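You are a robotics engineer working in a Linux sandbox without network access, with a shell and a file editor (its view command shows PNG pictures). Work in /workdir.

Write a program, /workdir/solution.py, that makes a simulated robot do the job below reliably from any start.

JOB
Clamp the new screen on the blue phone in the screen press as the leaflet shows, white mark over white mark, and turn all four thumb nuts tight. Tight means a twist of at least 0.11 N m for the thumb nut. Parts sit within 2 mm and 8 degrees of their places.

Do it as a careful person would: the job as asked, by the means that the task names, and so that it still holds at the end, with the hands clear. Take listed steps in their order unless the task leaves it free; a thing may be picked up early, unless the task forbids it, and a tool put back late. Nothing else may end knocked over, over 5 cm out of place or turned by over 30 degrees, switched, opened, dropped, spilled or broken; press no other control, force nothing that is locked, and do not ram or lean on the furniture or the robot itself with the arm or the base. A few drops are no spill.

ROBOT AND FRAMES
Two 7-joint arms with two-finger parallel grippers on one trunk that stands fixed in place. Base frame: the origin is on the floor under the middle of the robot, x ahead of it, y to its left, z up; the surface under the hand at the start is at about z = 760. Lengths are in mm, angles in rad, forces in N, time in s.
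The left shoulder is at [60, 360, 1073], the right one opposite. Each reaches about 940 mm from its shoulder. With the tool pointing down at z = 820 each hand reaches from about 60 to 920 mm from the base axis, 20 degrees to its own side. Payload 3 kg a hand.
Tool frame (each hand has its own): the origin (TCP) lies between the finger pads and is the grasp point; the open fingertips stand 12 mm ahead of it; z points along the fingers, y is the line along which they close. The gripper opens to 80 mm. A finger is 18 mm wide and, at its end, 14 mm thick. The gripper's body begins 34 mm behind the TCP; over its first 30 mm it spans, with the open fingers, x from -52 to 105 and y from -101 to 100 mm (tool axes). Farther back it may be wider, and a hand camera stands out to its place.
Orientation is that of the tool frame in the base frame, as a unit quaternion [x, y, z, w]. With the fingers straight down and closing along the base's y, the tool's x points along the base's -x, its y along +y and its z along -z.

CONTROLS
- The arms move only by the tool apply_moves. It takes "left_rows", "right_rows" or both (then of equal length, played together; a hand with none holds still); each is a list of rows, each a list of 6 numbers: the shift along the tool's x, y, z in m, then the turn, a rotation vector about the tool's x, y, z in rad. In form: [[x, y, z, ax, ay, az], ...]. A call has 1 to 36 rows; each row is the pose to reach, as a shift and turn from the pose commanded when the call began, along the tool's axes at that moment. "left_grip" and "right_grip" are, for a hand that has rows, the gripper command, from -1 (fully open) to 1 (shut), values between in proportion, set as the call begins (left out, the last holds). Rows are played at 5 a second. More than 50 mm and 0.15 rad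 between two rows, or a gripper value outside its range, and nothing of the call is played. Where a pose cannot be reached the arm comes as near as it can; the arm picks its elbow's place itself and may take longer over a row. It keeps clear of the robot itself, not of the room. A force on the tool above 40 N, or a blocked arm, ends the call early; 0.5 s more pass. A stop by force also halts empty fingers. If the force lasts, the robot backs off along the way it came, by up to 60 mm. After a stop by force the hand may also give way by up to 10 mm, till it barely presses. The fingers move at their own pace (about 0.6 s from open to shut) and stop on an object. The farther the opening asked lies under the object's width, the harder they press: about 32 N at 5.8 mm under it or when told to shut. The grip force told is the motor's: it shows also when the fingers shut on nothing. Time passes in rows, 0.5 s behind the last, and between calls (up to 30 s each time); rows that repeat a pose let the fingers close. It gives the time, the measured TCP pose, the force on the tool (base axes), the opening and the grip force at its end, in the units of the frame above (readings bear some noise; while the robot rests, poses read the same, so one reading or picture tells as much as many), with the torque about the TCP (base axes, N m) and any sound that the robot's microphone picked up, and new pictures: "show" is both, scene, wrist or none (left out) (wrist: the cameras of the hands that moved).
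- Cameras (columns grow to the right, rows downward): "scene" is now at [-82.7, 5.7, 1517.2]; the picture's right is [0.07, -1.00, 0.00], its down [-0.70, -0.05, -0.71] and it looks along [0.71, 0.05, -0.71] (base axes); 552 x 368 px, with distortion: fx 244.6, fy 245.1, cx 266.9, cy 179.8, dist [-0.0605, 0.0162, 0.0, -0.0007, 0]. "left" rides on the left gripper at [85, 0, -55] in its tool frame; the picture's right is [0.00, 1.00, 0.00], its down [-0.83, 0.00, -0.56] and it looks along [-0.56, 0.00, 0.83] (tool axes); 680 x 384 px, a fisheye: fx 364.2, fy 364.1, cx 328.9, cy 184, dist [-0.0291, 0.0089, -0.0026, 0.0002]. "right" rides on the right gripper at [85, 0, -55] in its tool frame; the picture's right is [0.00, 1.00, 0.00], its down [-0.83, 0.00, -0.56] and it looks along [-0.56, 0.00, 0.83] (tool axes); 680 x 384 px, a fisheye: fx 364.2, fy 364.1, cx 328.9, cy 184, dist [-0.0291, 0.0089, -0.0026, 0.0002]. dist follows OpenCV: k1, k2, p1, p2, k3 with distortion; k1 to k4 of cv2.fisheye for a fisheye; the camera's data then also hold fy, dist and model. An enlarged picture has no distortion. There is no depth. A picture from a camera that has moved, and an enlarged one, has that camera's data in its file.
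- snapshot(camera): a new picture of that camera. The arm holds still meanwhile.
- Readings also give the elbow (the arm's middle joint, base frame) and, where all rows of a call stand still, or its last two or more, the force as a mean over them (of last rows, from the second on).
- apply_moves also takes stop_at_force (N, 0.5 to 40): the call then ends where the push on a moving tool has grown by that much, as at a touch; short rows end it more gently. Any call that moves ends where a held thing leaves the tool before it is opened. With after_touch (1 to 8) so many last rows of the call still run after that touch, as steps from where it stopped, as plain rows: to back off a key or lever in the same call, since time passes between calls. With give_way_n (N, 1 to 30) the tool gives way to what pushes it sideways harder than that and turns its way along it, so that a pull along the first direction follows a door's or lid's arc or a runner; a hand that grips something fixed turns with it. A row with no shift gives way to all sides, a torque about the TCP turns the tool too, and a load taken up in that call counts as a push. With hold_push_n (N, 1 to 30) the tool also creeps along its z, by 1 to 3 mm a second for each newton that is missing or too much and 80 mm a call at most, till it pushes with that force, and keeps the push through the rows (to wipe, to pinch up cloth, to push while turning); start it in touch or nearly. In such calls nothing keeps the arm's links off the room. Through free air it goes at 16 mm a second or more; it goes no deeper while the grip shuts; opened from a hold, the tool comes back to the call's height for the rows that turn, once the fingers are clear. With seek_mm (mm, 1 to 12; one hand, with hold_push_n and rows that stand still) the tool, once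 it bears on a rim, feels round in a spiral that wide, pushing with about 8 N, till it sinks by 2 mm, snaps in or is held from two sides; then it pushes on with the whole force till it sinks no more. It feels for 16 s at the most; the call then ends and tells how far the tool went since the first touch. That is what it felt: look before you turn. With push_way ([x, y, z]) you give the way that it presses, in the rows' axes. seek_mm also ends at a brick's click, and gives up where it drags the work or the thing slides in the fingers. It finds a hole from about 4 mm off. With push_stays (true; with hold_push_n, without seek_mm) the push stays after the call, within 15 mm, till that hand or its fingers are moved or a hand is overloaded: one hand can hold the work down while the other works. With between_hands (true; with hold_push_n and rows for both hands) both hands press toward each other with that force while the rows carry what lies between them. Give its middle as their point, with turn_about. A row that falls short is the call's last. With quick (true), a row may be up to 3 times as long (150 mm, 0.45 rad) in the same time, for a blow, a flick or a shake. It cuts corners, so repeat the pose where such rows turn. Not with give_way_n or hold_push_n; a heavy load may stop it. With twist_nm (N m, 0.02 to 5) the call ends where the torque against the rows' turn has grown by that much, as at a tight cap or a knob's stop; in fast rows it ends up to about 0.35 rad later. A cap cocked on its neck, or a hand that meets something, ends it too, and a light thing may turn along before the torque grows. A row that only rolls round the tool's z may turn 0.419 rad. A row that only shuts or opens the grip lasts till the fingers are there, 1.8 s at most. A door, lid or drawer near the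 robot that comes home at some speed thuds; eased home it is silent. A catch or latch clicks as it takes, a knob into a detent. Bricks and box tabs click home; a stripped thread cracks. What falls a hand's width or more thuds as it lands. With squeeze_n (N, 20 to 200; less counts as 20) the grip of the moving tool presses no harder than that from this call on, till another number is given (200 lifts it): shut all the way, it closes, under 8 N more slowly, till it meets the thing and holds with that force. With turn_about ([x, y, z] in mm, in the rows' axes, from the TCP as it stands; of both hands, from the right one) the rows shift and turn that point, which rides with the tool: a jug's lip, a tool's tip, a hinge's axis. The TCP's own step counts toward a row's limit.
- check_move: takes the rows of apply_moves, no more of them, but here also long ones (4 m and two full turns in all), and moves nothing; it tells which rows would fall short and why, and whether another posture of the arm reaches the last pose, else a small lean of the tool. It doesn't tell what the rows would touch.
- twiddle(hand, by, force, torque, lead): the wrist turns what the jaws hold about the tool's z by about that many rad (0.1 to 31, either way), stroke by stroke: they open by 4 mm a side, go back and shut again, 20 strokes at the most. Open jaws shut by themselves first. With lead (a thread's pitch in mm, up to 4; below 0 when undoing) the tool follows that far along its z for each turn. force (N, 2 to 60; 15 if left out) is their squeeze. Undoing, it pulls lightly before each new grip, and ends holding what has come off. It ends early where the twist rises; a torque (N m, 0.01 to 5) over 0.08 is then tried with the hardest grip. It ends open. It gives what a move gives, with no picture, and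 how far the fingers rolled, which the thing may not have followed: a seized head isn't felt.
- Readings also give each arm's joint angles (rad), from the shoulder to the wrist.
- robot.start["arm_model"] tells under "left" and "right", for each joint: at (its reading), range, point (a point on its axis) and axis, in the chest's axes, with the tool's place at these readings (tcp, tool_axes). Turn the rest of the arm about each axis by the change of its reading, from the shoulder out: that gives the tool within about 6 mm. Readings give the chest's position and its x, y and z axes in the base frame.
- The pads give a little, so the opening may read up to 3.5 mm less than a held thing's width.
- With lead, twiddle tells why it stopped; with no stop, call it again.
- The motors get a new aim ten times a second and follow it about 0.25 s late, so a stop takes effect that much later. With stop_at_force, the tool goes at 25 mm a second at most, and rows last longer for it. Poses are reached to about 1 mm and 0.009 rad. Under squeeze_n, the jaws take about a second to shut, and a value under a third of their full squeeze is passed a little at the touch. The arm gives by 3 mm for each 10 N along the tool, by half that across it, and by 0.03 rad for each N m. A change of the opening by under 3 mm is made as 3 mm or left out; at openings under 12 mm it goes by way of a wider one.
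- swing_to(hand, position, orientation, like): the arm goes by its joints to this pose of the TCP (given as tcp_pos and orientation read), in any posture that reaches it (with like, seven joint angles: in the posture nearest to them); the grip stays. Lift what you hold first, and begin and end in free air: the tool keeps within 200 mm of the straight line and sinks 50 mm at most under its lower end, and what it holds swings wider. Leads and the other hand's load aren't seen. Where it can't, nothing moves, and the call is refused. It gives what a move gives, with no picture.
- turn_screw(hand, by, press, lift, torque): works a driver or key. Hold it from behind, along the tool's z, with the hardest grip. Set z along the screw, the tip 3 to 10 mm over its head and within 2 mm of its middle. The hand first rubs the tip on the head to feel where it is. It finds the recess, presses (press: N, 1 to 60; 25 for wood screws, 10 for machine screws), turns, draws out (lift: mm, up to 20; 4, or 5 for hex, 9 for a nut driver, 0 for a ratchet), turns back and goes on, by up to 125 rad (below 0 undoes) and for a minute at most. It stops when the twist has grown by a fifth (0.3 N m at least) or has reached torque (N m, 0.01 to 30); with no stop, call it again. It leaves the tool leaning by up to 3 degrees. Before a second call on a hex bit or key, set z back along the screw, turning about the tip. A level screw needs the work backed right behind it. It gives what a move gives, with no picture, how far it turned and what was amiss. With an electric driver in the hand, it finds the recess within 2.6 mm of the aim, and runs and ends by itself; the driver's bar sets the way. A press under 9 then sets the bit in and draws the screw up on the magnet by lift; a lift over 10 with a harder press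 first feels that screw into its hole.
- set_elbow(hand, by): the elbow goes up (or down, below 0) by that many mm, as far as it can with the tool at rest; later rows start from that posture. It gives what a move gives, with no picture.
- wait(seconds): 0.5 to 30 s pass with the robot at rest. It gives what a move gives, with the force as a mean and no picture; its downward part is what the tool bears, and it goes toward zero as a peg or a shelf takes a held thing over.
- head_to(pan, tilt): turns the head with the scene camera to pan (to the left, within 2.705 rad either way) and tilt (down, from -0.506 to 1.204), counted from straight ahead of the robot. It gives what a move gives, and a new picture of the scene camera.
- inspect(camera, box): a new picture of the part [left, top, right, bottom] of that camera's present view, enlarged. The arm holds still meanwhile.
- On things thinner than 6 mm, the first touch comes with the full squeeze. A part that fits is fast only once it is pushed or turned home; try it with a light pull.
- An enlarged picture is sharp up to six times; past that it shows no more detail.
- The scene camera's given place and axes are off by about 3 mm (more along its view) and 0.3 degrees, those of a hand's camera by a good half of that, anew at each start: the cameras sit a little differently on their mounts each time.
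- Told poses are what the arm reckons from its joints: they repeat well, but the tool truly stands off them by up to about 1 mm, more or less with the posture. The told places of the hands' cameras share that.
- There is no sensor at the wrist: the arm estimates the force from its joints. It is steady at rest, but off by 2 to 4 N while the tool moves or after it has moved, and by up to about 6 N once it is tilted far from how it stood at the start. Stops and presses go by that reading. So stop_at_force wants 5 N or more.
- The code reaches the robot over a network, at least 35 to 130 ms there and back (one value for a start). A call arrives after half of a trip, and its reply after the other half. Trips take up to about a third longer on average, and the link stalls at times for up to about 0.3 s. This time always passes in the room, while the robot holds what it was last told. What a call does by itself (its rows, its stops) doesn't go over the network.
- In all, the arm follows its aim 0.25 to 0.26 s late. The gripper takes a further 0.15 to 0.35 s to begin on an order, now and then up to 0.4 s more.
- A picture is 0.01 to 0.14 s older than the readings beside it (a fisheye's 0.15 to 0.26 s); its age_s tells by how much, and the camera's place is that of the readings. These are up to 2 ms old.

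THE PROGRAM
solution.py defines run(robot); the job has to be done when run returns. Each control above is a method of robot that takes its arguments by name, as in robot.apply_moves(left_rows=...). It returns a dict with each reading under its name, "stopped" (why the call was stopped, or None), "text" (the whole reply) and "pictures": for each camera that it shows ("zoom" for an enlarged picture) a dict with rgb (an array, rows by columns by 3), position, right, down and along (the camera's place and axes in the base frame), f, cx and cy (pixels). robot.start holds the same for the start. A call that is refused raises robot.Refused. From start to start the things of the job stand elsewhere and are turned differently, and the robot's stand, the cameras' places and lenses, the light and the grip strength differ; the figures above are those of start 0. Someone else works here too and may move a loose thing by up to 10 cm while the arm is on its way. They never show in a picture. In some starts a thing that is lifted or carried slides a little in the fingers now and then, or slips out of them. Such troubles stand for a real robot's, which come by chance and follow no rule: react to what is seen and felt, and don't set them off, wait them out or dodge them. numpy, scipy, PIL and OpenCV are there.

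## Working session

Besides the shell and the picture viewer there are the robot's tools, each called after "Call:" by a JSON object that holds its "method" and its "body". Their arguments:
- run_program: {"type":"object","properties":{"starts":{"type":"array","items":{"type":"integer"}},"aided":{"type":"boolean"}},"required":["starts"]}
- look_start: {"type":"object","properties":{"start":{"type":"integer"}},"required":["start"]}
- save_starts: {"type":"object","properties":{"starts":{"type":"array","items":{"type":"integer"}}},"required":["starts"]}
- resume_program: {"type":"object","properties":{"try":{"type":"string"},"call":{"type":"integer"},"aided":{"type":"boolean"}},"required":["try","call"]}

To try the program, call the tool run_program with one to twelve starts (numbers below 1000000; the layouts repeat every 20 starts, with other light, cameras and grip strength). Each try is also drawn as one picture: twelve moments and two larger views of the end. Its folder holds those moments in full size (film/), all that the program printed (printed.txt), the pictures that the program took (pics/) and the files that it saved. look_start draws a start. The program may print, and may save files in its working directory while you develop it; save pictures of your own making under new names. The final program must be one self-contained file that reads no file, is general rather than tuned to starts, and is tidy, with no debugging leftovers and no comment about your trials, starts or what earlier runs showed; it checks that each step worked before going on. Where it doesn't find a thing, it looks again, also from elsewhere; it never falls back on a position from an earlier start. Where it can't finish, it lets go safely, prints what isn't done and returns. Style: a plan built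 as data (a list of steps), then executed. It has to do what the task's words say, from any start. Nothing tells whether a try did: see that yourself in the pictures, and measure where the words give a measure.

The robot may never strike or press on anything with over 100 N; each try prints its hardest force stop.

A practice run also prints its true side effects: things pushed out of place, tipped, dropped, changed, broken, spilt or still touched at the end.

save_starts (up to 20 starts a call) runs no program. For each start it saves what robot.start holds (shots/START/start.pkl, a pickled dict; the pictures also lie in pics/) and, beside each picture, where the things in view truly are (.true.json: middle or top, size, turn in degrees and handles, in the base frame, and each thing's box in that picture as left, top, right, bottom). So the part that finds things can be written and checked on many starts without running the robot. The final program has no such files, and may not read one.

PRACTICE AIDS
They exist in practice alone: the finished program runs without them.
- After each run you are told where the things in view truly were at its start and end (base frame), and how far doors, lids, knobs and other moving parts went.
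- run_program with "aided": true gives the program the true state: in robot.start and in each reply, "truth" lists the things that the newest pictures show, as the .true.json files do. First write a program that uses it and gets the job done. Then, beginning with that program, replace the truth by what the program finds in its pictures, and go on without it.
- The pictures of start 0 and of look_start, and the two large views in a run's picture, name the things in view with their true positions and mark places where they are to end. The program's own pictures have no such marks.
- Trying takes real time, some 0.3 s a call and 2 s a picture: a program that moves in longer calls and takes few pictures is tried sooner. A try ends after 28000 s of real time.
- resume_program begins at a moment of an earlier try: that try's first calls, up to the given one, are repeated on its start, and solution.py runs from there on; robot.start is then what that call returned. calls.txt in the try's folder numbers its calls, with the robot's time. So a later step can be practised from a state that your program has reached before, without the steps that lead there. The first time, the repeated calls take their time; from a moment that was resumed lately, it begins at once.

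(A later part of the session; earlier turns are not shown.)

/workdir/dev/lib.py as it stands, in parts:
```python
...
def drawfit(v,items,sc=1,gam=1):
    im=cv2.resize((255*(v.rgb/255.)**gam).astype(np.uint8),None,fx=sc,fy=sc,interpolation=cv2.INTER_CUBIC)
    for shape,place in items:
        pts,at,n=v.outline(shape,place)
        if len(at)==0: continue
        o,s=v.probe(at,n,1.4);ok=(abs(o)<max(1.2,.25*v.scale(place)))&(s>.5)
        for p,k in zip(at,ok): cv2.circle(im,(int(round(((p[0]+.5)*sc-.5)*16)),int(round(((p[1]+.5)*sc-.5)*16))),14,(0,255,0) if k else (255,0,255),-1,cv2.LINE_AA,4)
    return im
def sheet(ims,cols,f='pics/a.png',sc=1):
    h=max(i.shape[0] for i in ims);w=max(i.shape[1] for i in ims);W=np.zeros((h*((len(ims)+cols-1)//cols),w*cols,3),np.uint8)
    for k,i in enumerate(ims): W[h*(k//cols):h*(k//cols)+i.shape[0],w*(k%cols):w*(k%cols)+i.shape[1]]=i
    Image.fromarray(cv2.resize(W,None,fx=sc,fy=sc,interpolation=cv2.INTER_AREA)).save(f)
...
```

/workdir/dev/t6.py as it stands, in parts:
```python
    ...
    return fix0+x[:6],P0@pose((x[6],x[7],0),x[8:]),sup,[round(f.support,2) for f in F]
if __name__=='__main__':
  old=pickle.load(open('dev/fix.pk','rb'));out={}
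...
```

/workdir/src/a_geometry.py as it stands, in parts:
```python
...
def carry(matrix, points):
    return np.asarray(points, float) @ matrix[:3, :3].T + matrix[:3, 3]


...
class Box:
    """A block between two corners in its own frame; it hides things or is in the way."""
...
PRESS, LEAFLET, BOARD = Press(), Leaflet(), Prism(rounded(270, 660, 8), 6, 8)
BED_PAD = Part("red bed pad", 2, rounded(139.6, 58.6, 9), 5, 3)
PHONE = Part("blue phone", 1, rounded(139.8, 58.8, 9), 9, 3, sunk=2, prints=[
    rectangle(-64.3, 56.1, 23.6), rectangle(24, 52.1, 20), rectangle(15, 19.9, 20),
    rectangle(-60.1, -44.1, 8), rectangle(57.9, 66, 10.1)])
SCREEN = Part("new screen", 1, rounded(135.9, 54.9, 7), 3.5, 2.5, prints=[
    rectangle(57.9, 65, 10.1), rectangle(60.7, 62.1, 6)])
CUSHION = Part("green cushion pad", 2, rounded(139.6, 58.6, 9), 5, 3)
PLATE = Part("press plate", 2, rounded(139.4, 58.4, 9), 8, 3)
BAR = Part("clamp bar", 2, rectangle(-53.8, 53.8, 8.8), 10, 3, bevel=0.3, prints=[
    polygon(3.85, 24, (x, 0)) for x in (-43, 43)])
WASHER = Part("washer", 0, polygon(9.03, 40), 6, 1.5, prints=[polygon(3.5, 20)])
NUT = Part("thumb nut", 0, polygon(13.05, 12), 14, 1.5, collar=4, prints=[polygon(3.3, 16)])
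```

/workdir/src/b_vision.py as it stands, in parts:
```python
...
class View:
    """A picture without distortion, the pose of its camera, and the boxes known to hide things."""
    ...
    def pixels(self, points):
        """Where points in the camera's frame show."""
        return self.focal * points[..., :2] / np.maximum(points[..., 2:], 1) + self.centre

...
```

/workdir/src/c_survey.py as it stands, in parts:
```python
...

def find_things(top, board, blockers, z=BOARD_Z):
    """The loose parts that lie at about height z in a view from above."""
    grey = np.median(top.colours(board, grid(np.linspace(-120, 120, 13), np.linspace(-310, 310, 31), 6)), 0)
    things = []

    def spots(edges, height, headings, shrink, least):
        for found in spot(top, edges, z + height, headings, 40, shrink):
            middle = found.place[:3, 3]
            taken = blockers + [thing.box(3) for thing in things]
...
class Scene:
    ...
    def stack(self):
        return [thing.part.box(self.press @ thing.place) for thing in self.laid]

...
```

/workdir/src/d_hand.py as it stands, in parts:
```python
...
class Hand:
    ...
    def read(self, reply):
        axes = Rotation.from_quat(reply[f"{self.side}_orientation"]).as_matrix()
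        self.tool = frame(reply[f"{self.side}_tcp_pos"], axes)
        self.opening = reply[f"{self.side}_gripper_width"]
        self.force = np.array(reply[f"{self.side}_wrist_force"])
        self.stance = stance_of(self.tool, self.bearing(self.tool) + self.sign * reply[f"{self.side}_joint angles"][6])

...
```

Call:
{"method": "run_program", "body": {"starts": [20,22,27]}}

```text
start 20: the program ran to its end; ended at 124 s after 91 calls; force stops 0; side effects: none; picture: runs/015_start20/film.png
truly, at the start (base frame, mm): bed pad middle [741.0, 235.0, 775.0], turned -90.0 degrees; screenless phone middle [655.0, 235.0, 771.0], turned -90.0 degrees; new screen middle [569.0, 235.0, 775.0], turned -90.0 degrees; cushion pad middle [741.0, -155.0, 775.0], turned -90.0 degrees; press plate middle [655.0, -155.0, 770.0], turned -90.0 degrees; clamp bar middle [687.0, 375.0, 770.0], turned -84.0 degrees; clamp bar middle [714.0, -294.0, 771.0], turned -39.0 degrees; thick washer middle [529.0, -115.0, 769.0], turned -17.0 degrees; thick washer middle [606.0, -9.0, 769.0], turned 14.0 degrees; thick washer middle [581.0, -103.0, 769.0], turned 162.0 degrees; thick washer middle [524.0, 123.0, 769.0], turned -81.0 degrees; thumb nut middle [510.0, 232.0, 768.0], turned 8.0 degrees; thumb nut middle [510.0, 306.0, 768.0], turned -180.0 degrees; thumb nut middle [589.0, -165.0, 773.0], turned 59.0 degrees; thumb nut middle [533.0, -62.0, 773.0], turned 36.0 degrees; job board middle [655.0, 40.0, 766.0], turned -90.0 degrees
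truly, at the end (base frame, mm): bed pad middle [717.0, 40.0, 784.0], turned -90.0 degrees; screenless phone middle [643.0, 263.0, 771.0], turned -90.0 degrees; new screen middle [569.0, 235.0, 775.0], turned -90.0 degrees; cushion pad middle [741.0, -155.0, 775.0], turned -90.0 degrees; press plate middle [655.0, -155.0, 770.0], turned -90.0 degrees; clamp bar middle [687.0, 375.0, 770.0], turned -84.0 degrees; clamp bar middle [714.0, -294.0, 770.0], turned -39.0 degrees; thick washer middle [529.0, -115.0, 769.0], turned -17.0 degrees; thick washer middle [606.0, -9.0, 769.0], turned 14.0 degrees; thick washer middle [581.0, -103.0, 769.0], turned 162.0 degrees; thick washer middle [524.0, 123.0, 769.0], turned -81.0 degrees; thumb nut middle [511.0, 233.0, 768.0], turned 8.0 degrees; thumb nut middle [510.0, 306.0, 768.0], turned -180.0 degrees; thumb nut middle [589.0, -165.0, 773.0], turned 59.0 degrees; thumb nut middle [533.0, -62.0, 773.0], turned 36.0 degrees
Setback: the blue phone has moved.
Setback: no blue phone is in sight and in reach.
Setback: no blue phone is in sight and in reach.
Setback: no blue phone is in sight and in reach.
Setback: no blue phone is in sight and in reach.
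Not done: lay the phone; lay the screen, mark over mark

start 22: the program ran to its end; ended at 282 s after 208 calls; force stops 0; side effects: none; picture: runs/015_start22/film.png
truly, at the start (base frame, mm): bed pad middle [591.0, 185.0, 775.0], turned -90.0 degrees; screenless phone middle [505.0, 185.0, 771.0], turned -90.0 degrees; new screen middle [419.0, 185.0, 775.0], turned -90.0 degrees; cushion pad middle [591.0, -205.0, 775.0], turned -90.0 degrees; press plate middle [505.0, -205.0, 770.0], turned -90.0 degrees; clamp bar middle [525.0, 292.0, 771.0], turned -90.0 degrees; clamp bar middle [584.0, -331.0, 771.0], turned 57.0 degrees; thick washer middle [363.0, -53.0, 766.0], turned 112.0 degrees; thick washer middle [366.0, 15.0, 767.0], turned -110.0 degrees; thick washer middle [440.0, 302.0, 769.0], turned 166.0 degrees; thick washer middle [441.0, -128.0, 769.0], turned 171.0 degrees; thumb nut middle [410.0, -86.0, 773.0], turned 1.0 degrees; thumb nut middle [462.0, -41.0, 773.0], turned 113.0 degrees; thumb nut middle [378.0, -173.0, 773.0], turned 147.0 degrees; thumb nut middle [500.0, -305.0, 773.0], turned 2.0 degrees; suction cup middle [750.0, 290.0, 781.0], turned 90.0 degrees
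truly, at the end (base frame, mm): bed pad middle [574.0, -11.0, 784.0], turned -90.0 degrees; screenless phone middle [575.0, -11.0, 792.0], turned -90.0 degrees; new screen middle [574.0, -11.0, 797.0], turned -90.0 degrees; cushion pad middle [591.0, -205.0, 775.0], turned -90.0 degrees; press plate middle [505.0, -205.0, 770.0], turned -90.0 degrees; clamp bar middle [525.0, 292.0, 771.0], turned -90.0 degrees; clamp bar middle [584.0, -331.0, 771.0], turned 57.0 degrees; thick washer middle [363.0, -53.0, 766.0], turned 111.0 degrees; thick washer middle [366.0, 15.0, 767.0], turned -110.0 degrees; thick washer middle [440.0, 302.0, 769.0], turned 166.0 degrees; thick washer middle [441.0, -128.0, 769.0], turned 171.0 degrees; thumb nut middle [410.0, -86.0, 773.0], turned 0.0 degrees; thumb nut middle [462.0, -41.0, 773.0], turned 113.0 degrees; thumb nut middle [378.0, -173.0, 773.0], turned 147.0 degrees; thumb nut middle [500.0, -305.0, 773.0], turned 2.0 degrees; picture frame strut middle [575.0, -676.0, 798.0], turned to 0.0 degrees (shut -88.0, open 0.0)
truly, parts that move: picture frame strut turns from -88 (shut) to 0 (open) degrees: 0 at the start, 0 to 0 on the way, 0 at the end
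Setback: no blue phone is in sight and in reach.
The new screen does not sit well; taking it up again.
Setback: the left arm was stopped: the arm fell short.
Setback: the fingers missed the new screen.
Setback: the new screen has moved.
Setback: the fingers missed the new screen.
Setback: the new screen is not to be seen in the fingers.
Not done: lay the screen, mark over mark

start 27: the program ran to its end; ended at 283 s after 230 calls; force stops 0; side effects: none; picture: runs/015_start27/film.png
truly, at the start (base frame, mm): bed pad middle [591.0, 335.0, 775.0], turned -90.0 degrees; screenless phone middle [505.0, 335.0, 771.0], turned -90.0 degrees; new screen middle [419.0, 335.0, 775.0], turned -90.0 degrees; cushion pad middle [591.0, -55.0, 775.0], turned -90.0 degrees; press plate middle [405.0, 75.0, 770.0], turned 132.0 degrees; clamp bar middle [525.0, 442.0, 771.0], turned -90.0 degrees; clamp bar middle [604.0, -186.0, 771.0], turned 63.0 degrees; thick washer middle [446.0, -31.0, 769.0], turned -26.0 degrees; thick washer middle [413.0, 213.0, 769.0], turned -96.0 degrees; thick washer middle [396.0, -52.0, 769.0], turned 61.0 degrees; thick washer middle [359.0, 263.0, 763.0], turned 120.0 degrees; thumb nut middle [509.0, 482.0, 768.0], turned -107.0 degrees; thumb nut middle [432.0, 450.0, 773.0], turned 68.0 degrees; thumb nut middle [364.0, 215.0, 770.0], turned 131.0 degrees; thumb nut middle [416.0, -129.0, 773.0], turned -72.0 degrees; screen press middle [567.0, 140.0, 801.0], turned -90.0 degrees
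truly, at the end (base frame, mm): bed pad middle [574.0, 140.0, 784.0], turned -90.0 degrees; screenless phone middle [573.0, 140.0, 792.0], turned -90.0 degrees; new screen middle [575.0, 139.0, 798.0], turned -90.0 degrees; cushion pad middle [591.0, -55.0, 775.0], turned -90.0 degrees; press plate middle [405.0, 75.0, 770.0], turned 132.0 degrees; clamp bar middle [525.0, 442.0, 771.0], turned -90.0 degrees; clamp bar middle [604.0, -186.0, 771.0], turned 63.0 degrees; thick washer middle [446.0, -31.0, 769.0], turned -26.0 degrees; thick washer middle [413.0, 213.0, 769.0], turned -96.0 degrees; thick washer middle [396.0, -52.0, 769.0], turned 61.0 degrees; thick washer middle [359.0, 263.0, 763.0], turned 120.0 degrees; thumb nut middle [508.0, 481.0, 768.0], turned -108.0 degrees; thumb nut middle [432.0, 450.0, 773.0], turned 68.0 degrees; thumb nut middle [364.0, 215.0, 770.0], turned 133.0 degrees; thumb nut middle [416.0, -129.0, 773.0], turned -72.0 degrees; picture frame strut middle [575.0, -526.0, 798.0], turned to 0.0 degrees (shut -88.0, open 0.0)
truly, parts that move: picture frame strut turns from -88 (shut) to 0 (open) degrees: 0 at the start, 0 to 0 on the way, 0 at the end
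The new screen does not sit well; taking it up again.
Setback: the left arm was stopped: the arm fell short.
Setback: the new screen does not go into its seat.
The new screen does not sit well; taking it up again.
Setback: the left arm was stopped: stopped in row 2 (left hand): the held thing left the tool; the commanded pose is now the measured one.
Setback: no new screen is in sight and in reach.
Setback: no new screen is in sight and in reach.
Not done: lay the screen, mark over mark
```

```bash
cd /workdir; cut -c1-220 runs/015_start20/log.txt; echo; cut -c1-220 runs/015_start22/log.txt
```

```text
== survey the bench 
survey 0.85 0.94 ['plate', 'd pad', 'phone', 'n pad', 'creen', 'p bar', 'p bar', 'b nut', 'b nut', 'b nut', 'b nut', 'asher', 'asher', 'asher', 'asher'] 
== calibrate the right camera 
calibrate right 0.91 [ 0.67  0.32 -1.15] [ 0.63 -1.34 -1.46] [716.65  40.22 766.  ] h 0.1 t 0.0 
touch -0.2 [ 0.6 -0.7  2. ] 
calibrate right 0.91 [ 0.67  0.32 -1.15] [ 0.63 -1.34 -1.46] [716.65  40.22 766.  ] h 0.1 t 0.0 
== calibrate the left camera 
calibrate left 0.93 [ 0.13  0.56 -1.12] [-3.52 -0.33  0.17] [716.8   40.17 766.  ] h 0.1 t 0.0 
== lay the bed pad 
look1 red bed pad left 0.96 [740.49 235.5  773.22] h 90.1 t 0.2 #1
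look2 0.98 [740.62 235.62 773.02] h 90.1 t 0.4 #2
grasp [739.48 235.64 784.66  -1.57  -0.    -0.1 ] 68.6 hold [ 0.    1.08 11.65 -3.14 -0.09  0.  ] room 5.3 
gripped 58.0 [-0.3 -0.8 -0.7] 
  load 0.98 [ 0.06 -0.1   0.67] [ 0.7  0.1 -0. ] | 0.98 [ 0.07 -0.11  0.71] [ 0.8  0.1 -0. ] #3
  press 0.91 [716.68  40.66 765.68] h 0.0 t 0.2 #4
  hover [-0.29  0.19 -0.96] [ -0.63   4.74 -11.19] 
  down 0.0 [-0.02 -0.35 -0.2 ] [-1.2  0.   2.6] 
check 0.94 [-0.41 -0.19  0.81] [-0.1  0.   0. ] 0.76 0.87 #5
== lay the phone 
look1 blue phone left 0.89 [654.67 235.14 766.87] h 90.1 t 0.1 #6
look2 0.48 [654.66 235.17 766.89] h 90.1 t 0.1 #7
Setback: the blue phone has moved.
survey 0.86 0.93 ['plate', 'n pad', 'phone', 'creen', 'p bar', 'p bar', 'b nut', 'b nut', 'b nut', 'b nut', 'asher', 'asher', 'asher', 'asher'] 
Setback: no blue phone is in sight and in reach.
survey 0.85 0.93 ['plate', 'n pad', 'phone', 'creen', 'p bar', 'p bar', 'b nut', 'b nut', 'b nut', 'b nut', 'asher', 'asher', 'asher', 'asher'] 
Setback: no blue phone is in sight and in reach.
survey 0.85 0.93 ['plate', 'n pad', 'phone', 'creen', 'p bar', 'p bar', 'b nut', 'b nut', 'b nut', 'b nut', 'asher', 'asher', 'asher', 'asher'] 
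Setback: no blue phone is in sight and in reach.
survey 0.86 0.93 ['plate', 'n pad', 'phone', 'creen', 'p bar', 'p bar', 'b nut', 'b nut', 'b nut', 'b nut', 'asher', 'asher', 'asher', 'asher'] 
Setback: no blue phone is in sight and in reach.
Not done: lay the phone; lay the screen, mark over mark

== survey the bench 
survey 0.91 0.84 ['plate', 'n pad', 'd pad', 'creen', 'creen', 'p bar', 'p bar', 'b nut', 'b nut', 'b nut', 'b nut', 'asher', 'asher', 'asher', 'asher'] 
== calibrate the right camera 
calibrate right 0.89 [-1.96  1.13  1.9 ] [-1.05 -0.98 -0.56] [567.14  -9.66 766.  ] h -0.1 t 0.2 
touch 0.9 [-0.8 -1.2  0.9] 
calibrate right 0.89 [-1.96  1.13  1.9 ] [-1.05 -0.98 -0.56] [567.14  -9.66 766.  ] h -0.1 t 0.2 
== calibrate the left camera 
calibrate left 0.93 [ 0.33 -0.36  1.6 ] [-0.02 -3.14  1.24] [567.17 -10.34 766.  ] h -0.1 t 0.1 
== lay the bed pad 
look1 red bed pad left 0.91 [590.88 184.92 773.45] h -90.1 t 0.4 #1
look2 0.94 [590.99 185.1  773.42] h -90.1 t 0.5 #2
grasp [589.83 185.15 785.06  -1.57  -0.    -0.1 ] 68.6 hold [-0.   -1.08 11.65  0.    0.09 -0.  ] room 5.8 
gripped 58.0 [ 1.9 -0.3  1. ] 
  load 0.98 [-0.54 -0.12  0.25] [-1.3  0.1 -0.1] | 0.98 [-0.54 -0.11  0.26] [-1.3  0.1 -0.1] #3
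  press 0.85 [567.04  -9.54 765.7 ] h -0.2 t 0.2 #4
  hover [-0.33  0.04 -0.57] [  0.56   2.2  -21.58] 
  down 0.0 [-0.44 -0.39  0.29] [ 1.   1.9 -0.2] 
check 0.93 [-0.54  0.08  0.56] [  -0.1   -0.2 -179.9] 0.45 0.67 #5
== lay the phone 
Setback: no blue phone is in sight and in reach.
survey 0.92 0.85 ['plate', 'n pad', 'phone', 'creen', 'p bar', 'p bar', 'b nut', 'b nut', 'b nut', 'b nut', 'asher', 'asher', 'asher', 'asher'] 
look1 blue phone left 0.89 [505.09 184.7  767.03] h 89.9 t 0.2 #6
look2 0.87 [505.38 184.6  766.6 ] h 89.9 t 0.6 #7
grasp [505.26 184.68 779.8   -1.57  -0.01  -0.01] 68.8 hold [-0.    0.   13.2  -3.14  0.   -0.  ] room 6.9 
gripped 58.8 [-0.5 -0.5  2.4] 
  load 0.9 [0.64 0.19 0.39] [ 0.4 -0.2 -0.1] | 0.9 [0.65 0.19 0.4 ] [ 0.4 -0.2 -0.1] #8
  press 0.89 [566.93  -9.76 765.73] h -0.2 t 0.2 #9
  hover [ 0.01 -1.02 -0.62] [ 0.81  0.63 -5.68] 
  down 0.0 [-0.17 -0.35  1.45] [0.7 0.5 3.3] 
  press 0.78 [567.14 -10.02 765.79] h -0.2 t 0.0 #10
check 0.97 [-0.32  0.2   1.08] [-0.1  0.   0.1] 0.99 1.17 #11
== lay the screen, mark over mark 
look1 new screen left 0.89 [419.24 185.11 773.69] h 89.7 t 0.5 #12
look2 0.9 [419.06 184.99 773.24] h 89.9 t 0.4 #13
grasp [419.14 185.01 786.44  -1.57  -0.     0.01] 64.9 hold [ 0.   -0.   13.2  -3.14  0.    0.  ] room 12.0 
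gripped 54.2 [-0.3 -2.4  2.7] 
  load 0.95 [0.15 0.05 0.11] [ 0.5  0.1 -0. ] | 0.95 [0.16 0.05 0.12] [ 0.5  0.1 -0. ] #14
  press 0.9 [566.93  -9.6  765.72] h -0.2 t 0.2 #15
  hover [ 0.01 -0.2  -0.4 ] [ 0.43  5.75 -8.68] 
  down 0.6 [-0.07 -0.26  0.53] [1.  1.1 3.4] 
  press 0.83 [567.37 -10.08 765.89] h -0.1 t 0.1 #16
check 0.75 [0.19 0.73 1.87] [ 0.2 -1.1 -0.4] 0.46 3.28 #17
The new screen does not sit well; taking it up again.
look1 new screen left 0.87 [567.49 -10.97 793.42] h 89.7 t 2.5 #18
look2 0.66 [565.91 -10.05 796.92] h 89.9 t 6.5 #19
grasp [564.41 -10.   810.04  -1.57  -0.    -0.11] 64.9 hold [ 0.    0.   13.2  -3.14 -0.    0.  ] room 12.0 
Setback: the left arm was stopped: the arm fell short.
survey 0.83 0.84 ['creen', 'plate', 'n pad', 'p bar', 'p bar', 'b nut', 'b nut', 'b nut', 'b nut', 'asher', 'asher', 'asher', 'asher'] 
look1 new screen right 0.77 [573.53  -9.93 793.3 ] h 90.2 t 2.3 #20
look2 0.69 [573.41  -9.87 793.32] h 90.4 t 2.1 #21
grasp [573.12 -10.26 806.51   1.58   0.03  -0.02] 64.9 hold [ 0.  -0.  13.2  0.  -0.  -0. ] room 12.0 
Setback: the fingers missed the new screen.
survey 0.84 0.87 ['creen', 'plate', 'n pad', 'p bar', 'p bar', 'b nut', 'b nut', 'b nut', 'b nut', 'asher', 'asher', 'asher', 'asher'] 
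look1 new screen right 0.89 [572.26 -10.75 795.62] h 90.0 t 3.0 #22
look2 0.59 [573.47 -11.71 793.4 ] h 91.1 t 3.4 #23
Setback: the new screen has moved.
survey 0.84 0.8 ['creen', 'plate', 'n pad', 'p bar', 'p bar', 'b nut', 'b nut', 'b nut', 'b nut', 'asher', 'asher', 'asher', 'asher'] 
look1 new screen left 0.89 [574.28 -11.92 792.25] h 90.3 t 4.3 #24
look2 0.73 [574.18 -11.87 793.47] h 90.2 t 4.4 #25
grasp [573.24 -11.5  806.63  -1.57  -0.03  -0.07] 64.9 hold [-0.   -0.   13.2  -3.14 -0.    0.  ] room 12.0 
Setback: the fingers missed the new screen.
survey 0.83 0.87 ['creen', 'plate', 'n pad', 'p bar', 'p bar', 'b nut', 'b nut', 'b nut', 'b nut', 'asher', 'asher', 'asher', 'asher'] 
look1 new screen right 0.89 [572.54 -11.52 796.61] h 90.3 t 3.3 #26
look2 0.82 [572.54 -12.44 796.68] h 90.2 t 3.4 #27
grasp [573.31 -12.54 809.86   1.58   0.01   0.06] 64.9 hold [ 0.   0.  13.2  0.   0.   0. ] room 12.0 
gripped 56.8 [ 3.8  0.4 -2.1] 
  load 0.31 [-4.25 -0.24 -0.01] [-0.4 -0.1  0.2] | 0.42 [-1.72 -0.69 -8.26] [ 6.3 -8.9  0.2] #28
Setback: the new screen is not to be seen in the fingers.
Not done: lay the screen, mark over mark
```

```bash
cd /workdir; cut -c1-220 runs/015_start27/log.txt; cat > dev/pv.py <<'EOF'
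# usage: pv.py rundir n n n ... [cols=4] [sc=.7]
exec(open('/workdir/dev/lib.py').read())
SHAPES={p.name:p for p in(BED_PAD,PHONE,SCREEN,CUSHION,PLATE,BAR,WASHER,NUT)};SHAPES['press']=PRESS
def load(d,n):
    D=pickle.load(open(f'{d}/v{int(n):03d}.pk','rb'))
    v=View(cv2.imdecode(D['jpg'],1),D['camera'],D['focal'],D['centre'],[Box(p,-h,h) for p,h in D['blockers']])
    return v,[(SHAPES[s],p) for s,p in D['items']]
if __name__=='__main__':
    o=dict(a.split('=') for a in sys.argv[1:] if '=' in a);ims=[];d=None
    for a in sys.argv[1:]:
        if '=' in a: continue
        if not a.isdigit(): d='runs/'+a;continue
        v,it=load(d,a);im=drawfit(v,it,1,float(o.get('gam',.8)));cv2.putText(im,d[5:]+' #'+a,(5,25),0,.8,(255,255,0),2);ims.append(im)
    sheet(ims,int(o.get('cols',4)),sc=float(o.get('sc',.7)))
EOF
```

```text
== survey the bench 
survey 0.83 0.8 ['plate', 'phone', 'n pad', 'd pad', 'creen', 'p bar', 'p bar', 'b nut', 'b nut', 'b nut', 'b nut', 'asher', 'asher', 'asher', 'asher'] 
== calibrate the right camera 
calibrate right 0.86 [ 3.57 -1.53 -0.44] [-0.62 -2.88 -0.45] [566.08 140.87 766.  ] h 0.1 t 0.1 
touch 0.6 [-0.6  0.1  1.8] 
calibrate right 0.86 [ 3.57 -1.53 -0.44] [-0.62 -2.88 -0.45] [566.08 140.87 766.  ] h 0.1 t 0.1 
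== calibrate the left camera 
calibrate left 0.89 [ 1.45 -0.45 -3.56] [-0.6  -1.69  0.24] [566.86 140.23 766.  ] h 0.1 t 0.0 
== lay the bed pad 
look1 red bed pad left 0.91 [590.73 335.19 773.62] h 90.1 t 0.3 #1
look2 0.96 [590.96 335.2  773.19] h 90.0 t 0.7 #2
grasp [589.74 335.24 784.82  -1.57  -0.    -0.1 ] 68.6 hold [-0.    1.08 11.65 -3.14 -0.09  0.  ] room 5.2 
gripped 58.2 [ 0.  -1.9  0.2] 
  load 0.98 [ 0.3  -0.01  0.27] [ 0.3 -0.2 -0.4] | 0.98 [ 0.3  -0.01  0.28] [ 0.4 -0.2 -0.4] #3
  press 0.91 [566.8  140.73 765.54] h 0.0 t 0.2 #4
  hover [-0.15 -0.03 -0.75] [ 7.15  1.83 -4.6 ] 
  down 0.0 [ 0.45  0.18 -0.06] [-1.4 -2.4  1.2] 
check 0.92 [-0.27 -0.38  0.98] [-0.1 -0.  -0. ] 0.91 1.04 #5
== lay the phone 
look1 blue phone left 0.89 [504.68 335.34 766.88] h 90.1 t 0.2 #6
look2 0.9 [504.88 335.34 766.46] h 90.1 t 0.5 #7
grasp [504.77 335.39 779.66  -1.57  -0.    -0.01] 68.8 hold [ 0.    0.   13.2  -3.14  0.    0.  ] room 7.2 
gripped 58.8 [0.4 0.5 1.7] 
  load 0.89 [0.22 0.06 0.49] [ 0.4  0.  -0. ] | 0.89 [0.23 0.06 0.5 ] [ 0.4  0.  -0. ] #8
  press 0.89 [566.93 140.68 765.66] h 0.1 t 0.2 #9
  hover [ 0.   -0.43 -0.8 ] [ 0.67  2.53 -6.96] 
  down 1.8 [ 0.26 -0.08  1.79] [-0.6 -2.6  2.9] 
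  load 0.9 [0.   0.02 0.02] [-0.  0. -0.] | 0.9 [0.   0.02 0.02] [-0.  0. -0.] #10
  press 0.89 [566.75 140.35 765.63] h 0.1 t 0.2 #11
  hover [-0.12 -0.32  0.03] [-0.44  0.74 -0.16] 
  down 1.6 [ 0.33 -0.04  1.54] [-2.4 -1.3  1.8] 
  load 0.91 [ 0.06  0.02 -0.04] [ 0. -0.  0.] | 0.91 [ 0.05  0.02 -0.05] [ 0. -0.  0.] #12
  press 0.88 [566.73 140.58 765.65] h 0.1 t 0.2 #13
  hover [0.04 0.11 0.1 ] [-0.12 -1.04  0.4 ] 
  down 0.0 [0.31 0.09 1.48] [ 0.7 -1.6  1.1] 
  press 0.81 [566.9  140.41 766.  ] h 0.1 t 0.1 #14
check 0.96 [ 0.05 -0.35  1.18] [-0.1  0.1 -0. ] 1.02 1.35 #15
== lay the screen, mark over mark 
look1 new screen left 0.91 [418.96 335.61 774.  ] h 89.9 t 0.5 #16
look2 0.9 [418.88 335.47 773.58] h 90.1 t 0.4 #17
grasp [418.97 335.46 786.78  -1.57   0.     0.01] 64.9 hold [-0.    0.   13.2  -3.14 -0.    0.  ] room 12.0 
gripped 54.4 [-0.9 -1.3 -0.1] 
  load 0.85 [-0.13 -0.   -0.03] [-0.9  0.3 -0.1] | 0.85 [-0.13  0.   -0.04] [-0.9  0.3 -0.1] #18
  press 0.87 [567.08 140.44 765.67] h 0.1 t 0.2 #19
  hover [ 0.53 -0.16 -0.3 ] [ 0.89  6.3  15.64] 
  down 0.0 [-0.35  0.51  0.58] [-1.7 -0.6  2.9] 
  press 0.83 [567.11 140.09 765.79] h 0.1 t 0.0 #20
check 0.72 [0.76 0.51 2.06] [ 0.3 -1.  -0.2] 0.79 3.33 #21
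The new screen does not sit well; taking it up again.
look1 new screen left 0.87 [565.74 141.51 798.64] h 90.1 t 3.2 #22
look2 0.64 [566.26 141.27 796.64] h 90.4 t 6.8 #23
grasp [564.7  141.1  809.74  -1.56   0.01  -0.12] 64.9 hold [ 0.    0.   13.2  -3.14  0.   -0.  ] room 12.0 
Setback: the left arm was stopped: the arm fell short.
survey 0.74 0.84 ['creen', 'plate', 'n pad', 'p bar', 'p bar', 'b nut', 'b nut', 'b nut', 'b nut', 'asher', 'asher', 'asher', 'asher'] 
look1 new screen right 0.78 [572.26 138.86 796.56] h 90.5 t 2.1 #24
look2 0.74 [572.22 138.58 797.11] h 90.4 t 1.3 #25
grasp [572.03 138.34 810.31   1.58   0.02  -0.01] 64.9 hold [-0.   0.  13.2  0.  -0.  -0. ] room 12.0 
gripped 54.4 [0.1 0.  0. ] 
  load 0.52 [-3.44 -0.61 -0.02] [-0.8  0.1  0.1] | 0.91 [ 2.53 -0.01 -1.88] [ 1.1 -0.   0.1] #26
  press 0.85 [572.68 140.3  765.89] h 0.0 t 0.1 #27
  hover [-0.08 -2.94  1.83] [  3.07  -0.72 -17.85] 
  load 0.89 [-0.15  0.16 -0.11] [-0.1  0.1  0.1] | 0.89 [-0.15  0.16 -0.11] [-0.1  0.1  0.1] #28
  press 0.87 [572.43 140.27 765.83] h 0.1 t 0.1 #29
  hover [-0.01  0.03  0.08] [0.29 1.81 0.36] 
  down 1.7 [0.09 0.24 1.68] [ 0.3 -0.5  1.2] 
  load 0.73 [2.98 0.07 0.08] [-0.6 -0.1  0.1] | 0.69 [ 5.56  0.21 -0.32] [-0.4  0.5  0.4] #30
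  press 0.87 [572.5  140.15 765.96] h 0.1 t 0.1 #31
  hover [ 0.44 -2.99  0.17] [-2.16 -2.59 11.11] 
  load 0.75 [-0.26  0.02  0.04] [-0.  -0.1 -0. ] | 0.55 [ 3.65  0.24 -0.49] [0.1 0.8 0.4] #32
  press 0.83 [572.61 140.18 765.83] h 0.1 t 0.1 #33
  hover [ 0.13  0.25 -0.17] [ 0.54 -2.76  1.02] 
  down 1.7 [-0.36  0.31  1.68] [-1.4  0.3  1.5] 
Setback: the new screen does not go into its seat.
survey 0.72 0.88 ['plate', 'n pad', 'creen', 'p bar', 'p bar', 'b nut', 'b nut', 'b nut', 'b nut', 'asher', 'asher', 'asher', 'asher'] 
look1 new screen left 0.87 [504.16 316.05 767.54] h 89.8 t 1.1 #34
look2 0.94 [505.12 315.73 766.17] h 89.5 t 0.4 #35
grasp [505.21 315.75 779.37  -1.58  -0.     0.01] 64.9 hold [ 0.   -0.   13.2  -3.14 -0.   -0.  ] room 12.0 
gripped 54.4 [-1.6 -1.9  1.9] 
  load 0.87 [ 0.09 -0.03 -0.17] [-0.3  0.1  0.1] | 0.86 [ 0.08 -0.03 -0.19] [-0.3  0.1  0.1] #36
  press 0.86 [573.05 140.37 765.65] h 0.0 t 0.2 #37
  hover [ 0.47  0.04 -0.25] [-2.15  3.26  5.01] 
  down 0.0 [ 0.68 -1.16  1.25] [-2.6  0.   3.4] 
  press 0.83 [573.15 140.23 765.83] h -0.0 t 0.0 #38
check 0.7 [-0.88  0.77  1.29] [-0.2 -0.4 -0.1] 0.72 1.87 #39
The new screen does not sit well; taking it up again.
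look1 new screen left 0.76 [573.35 138.57 793.78] h 89.8 t 1.7 #40
look2 0.75 [572.6  139.37 797.12] h 89.9 t 1.1 #41
grasp [572.35 139.34 810.32  -1.57   0.    -0.02] 64.9 hold [-0.    0.   13.2  -3.14  0.    0.  ] room 12.0 
gripped 54.4 [-0.8 -0.7  0.5] 
Setback: the left arm was stopped: stopped in row 2 (left hand): the held thing left the tool; the commanded pose is now the measured one.
survey 0.74 0.83 ['plate', 'n pad', 'p bar', 'p bar', 'b nut', 'b nut', 'b nut', 'b nut', 'asher', 'asher', 'asher', 'asher'] 
Setback: no new screen is in sight and in reach.
survey 0.74 0.83 ['plate', 'n pad', 'p bar', 'p bar', 'b nut', 'b nut', 'b nut', 'b nut', 'asher', 'asher', 'asher', 'asher'] 
Setback: no new screen is in sight and in reach.
Not done: lay the screen, mark over mark
```

```bash
cd /workdir; python3 dev/pv.py 015_start22 17 18 19 015_start27 21 39 14 cols=3 sc=.95; sed -n '95,125p' runs/015_start22/calls.txt | tr '\n' ';'
```

```text
95 126.5 s apply_moves;96 129.4 s apply_moves;97 131.0 s apply_moves;98 132.1 s apply_moves;99 134.6 s apply_moves;100 136.6 s apply_moves;101 137.7 s wait;102 137.7 s inspect;103 137.9 s inspect;104 138.8 s apply_moves;105 141.2 s apply_moves;106 142.7 s apply_moves;107 143.6 s apply_moves;108 144.7 s wait;109 144.7 s inspect;110 146.1 s apply_moves;111 147.2 s wait;112 147.2 s inspect;113 148.1 s check_move;114 149.4 s apply_moves;115 150.4 s wait;116 150.4 s inspect;117 150.6 s check_move;118 151.3 s apply_moves;119 154.3 s apply_moves;120 160.3 s apply_moves;121 163.6 s apply_moves;122 164.6 s apply_moves;123 168.0 s apply_moves;124 169.1 s head_to;125 169.1 s inspect;
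```

View /workdir/pics/a.png

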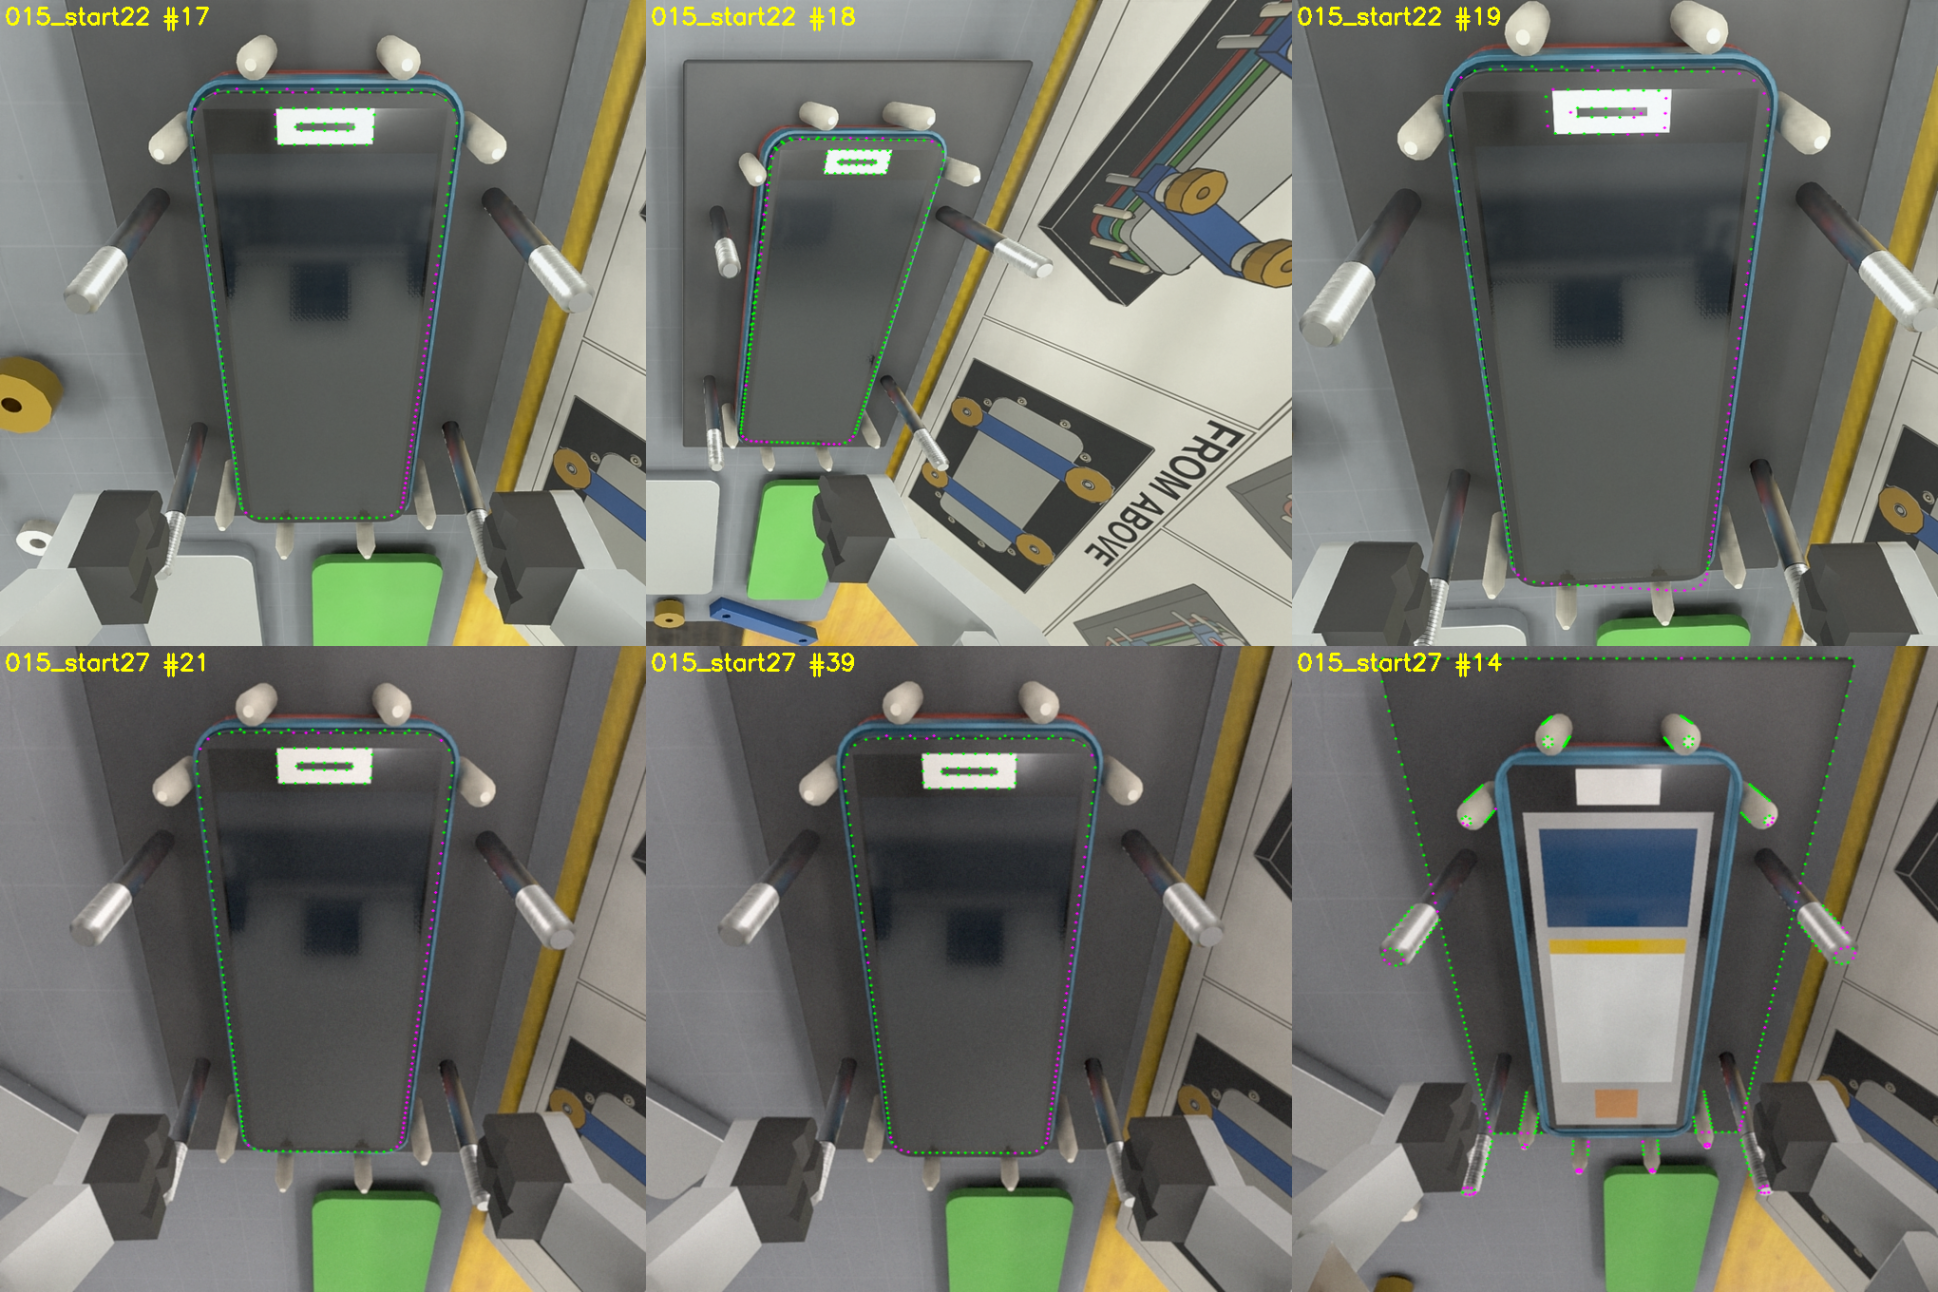

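```bash
cd /workdir; cat > dev/crop.py <<'EOF'
src=open('/workdir/dev/pv.py').read().split("if __name__")[0];exec(src)
def rect(v,place,z,x0,x1,y0,y1,k=10):
    xs,ys=np.arange(x1,x0,-1/k),np.arange(y1,y0,-1/k);g=np.stack(np.broadcast_arrays(xs[None],ys[:,None],z),-1)
    at=v.pixels(carry(inv(v.camera)@place,g)).astype(np.float32);im=cv2.remap(v.rgb,at,None,cv2.INTER_CUBIC)
    return (255*(im/255.)**.6).astype(np.uint8)
if __name__=='__main__':
    ims=[]
    for d,n in(('015_start22',17),('015_start27',21),('015_start27',39),('015_start22',14),('015_start22',13),('015_start22',11)):
        v,it=load('runs/'+d,n);sh,P=it[0];im=rect(v,P,sh.height,-75,75,-35,35,6.4);cv2.putText(im,d+' #%d'%n,(300,225),0,.8,(255,255,0),2);ims.append(im)
    sheet(ims,2)
EOF
python3 dev/crop.py
```

```text
(no output)
```

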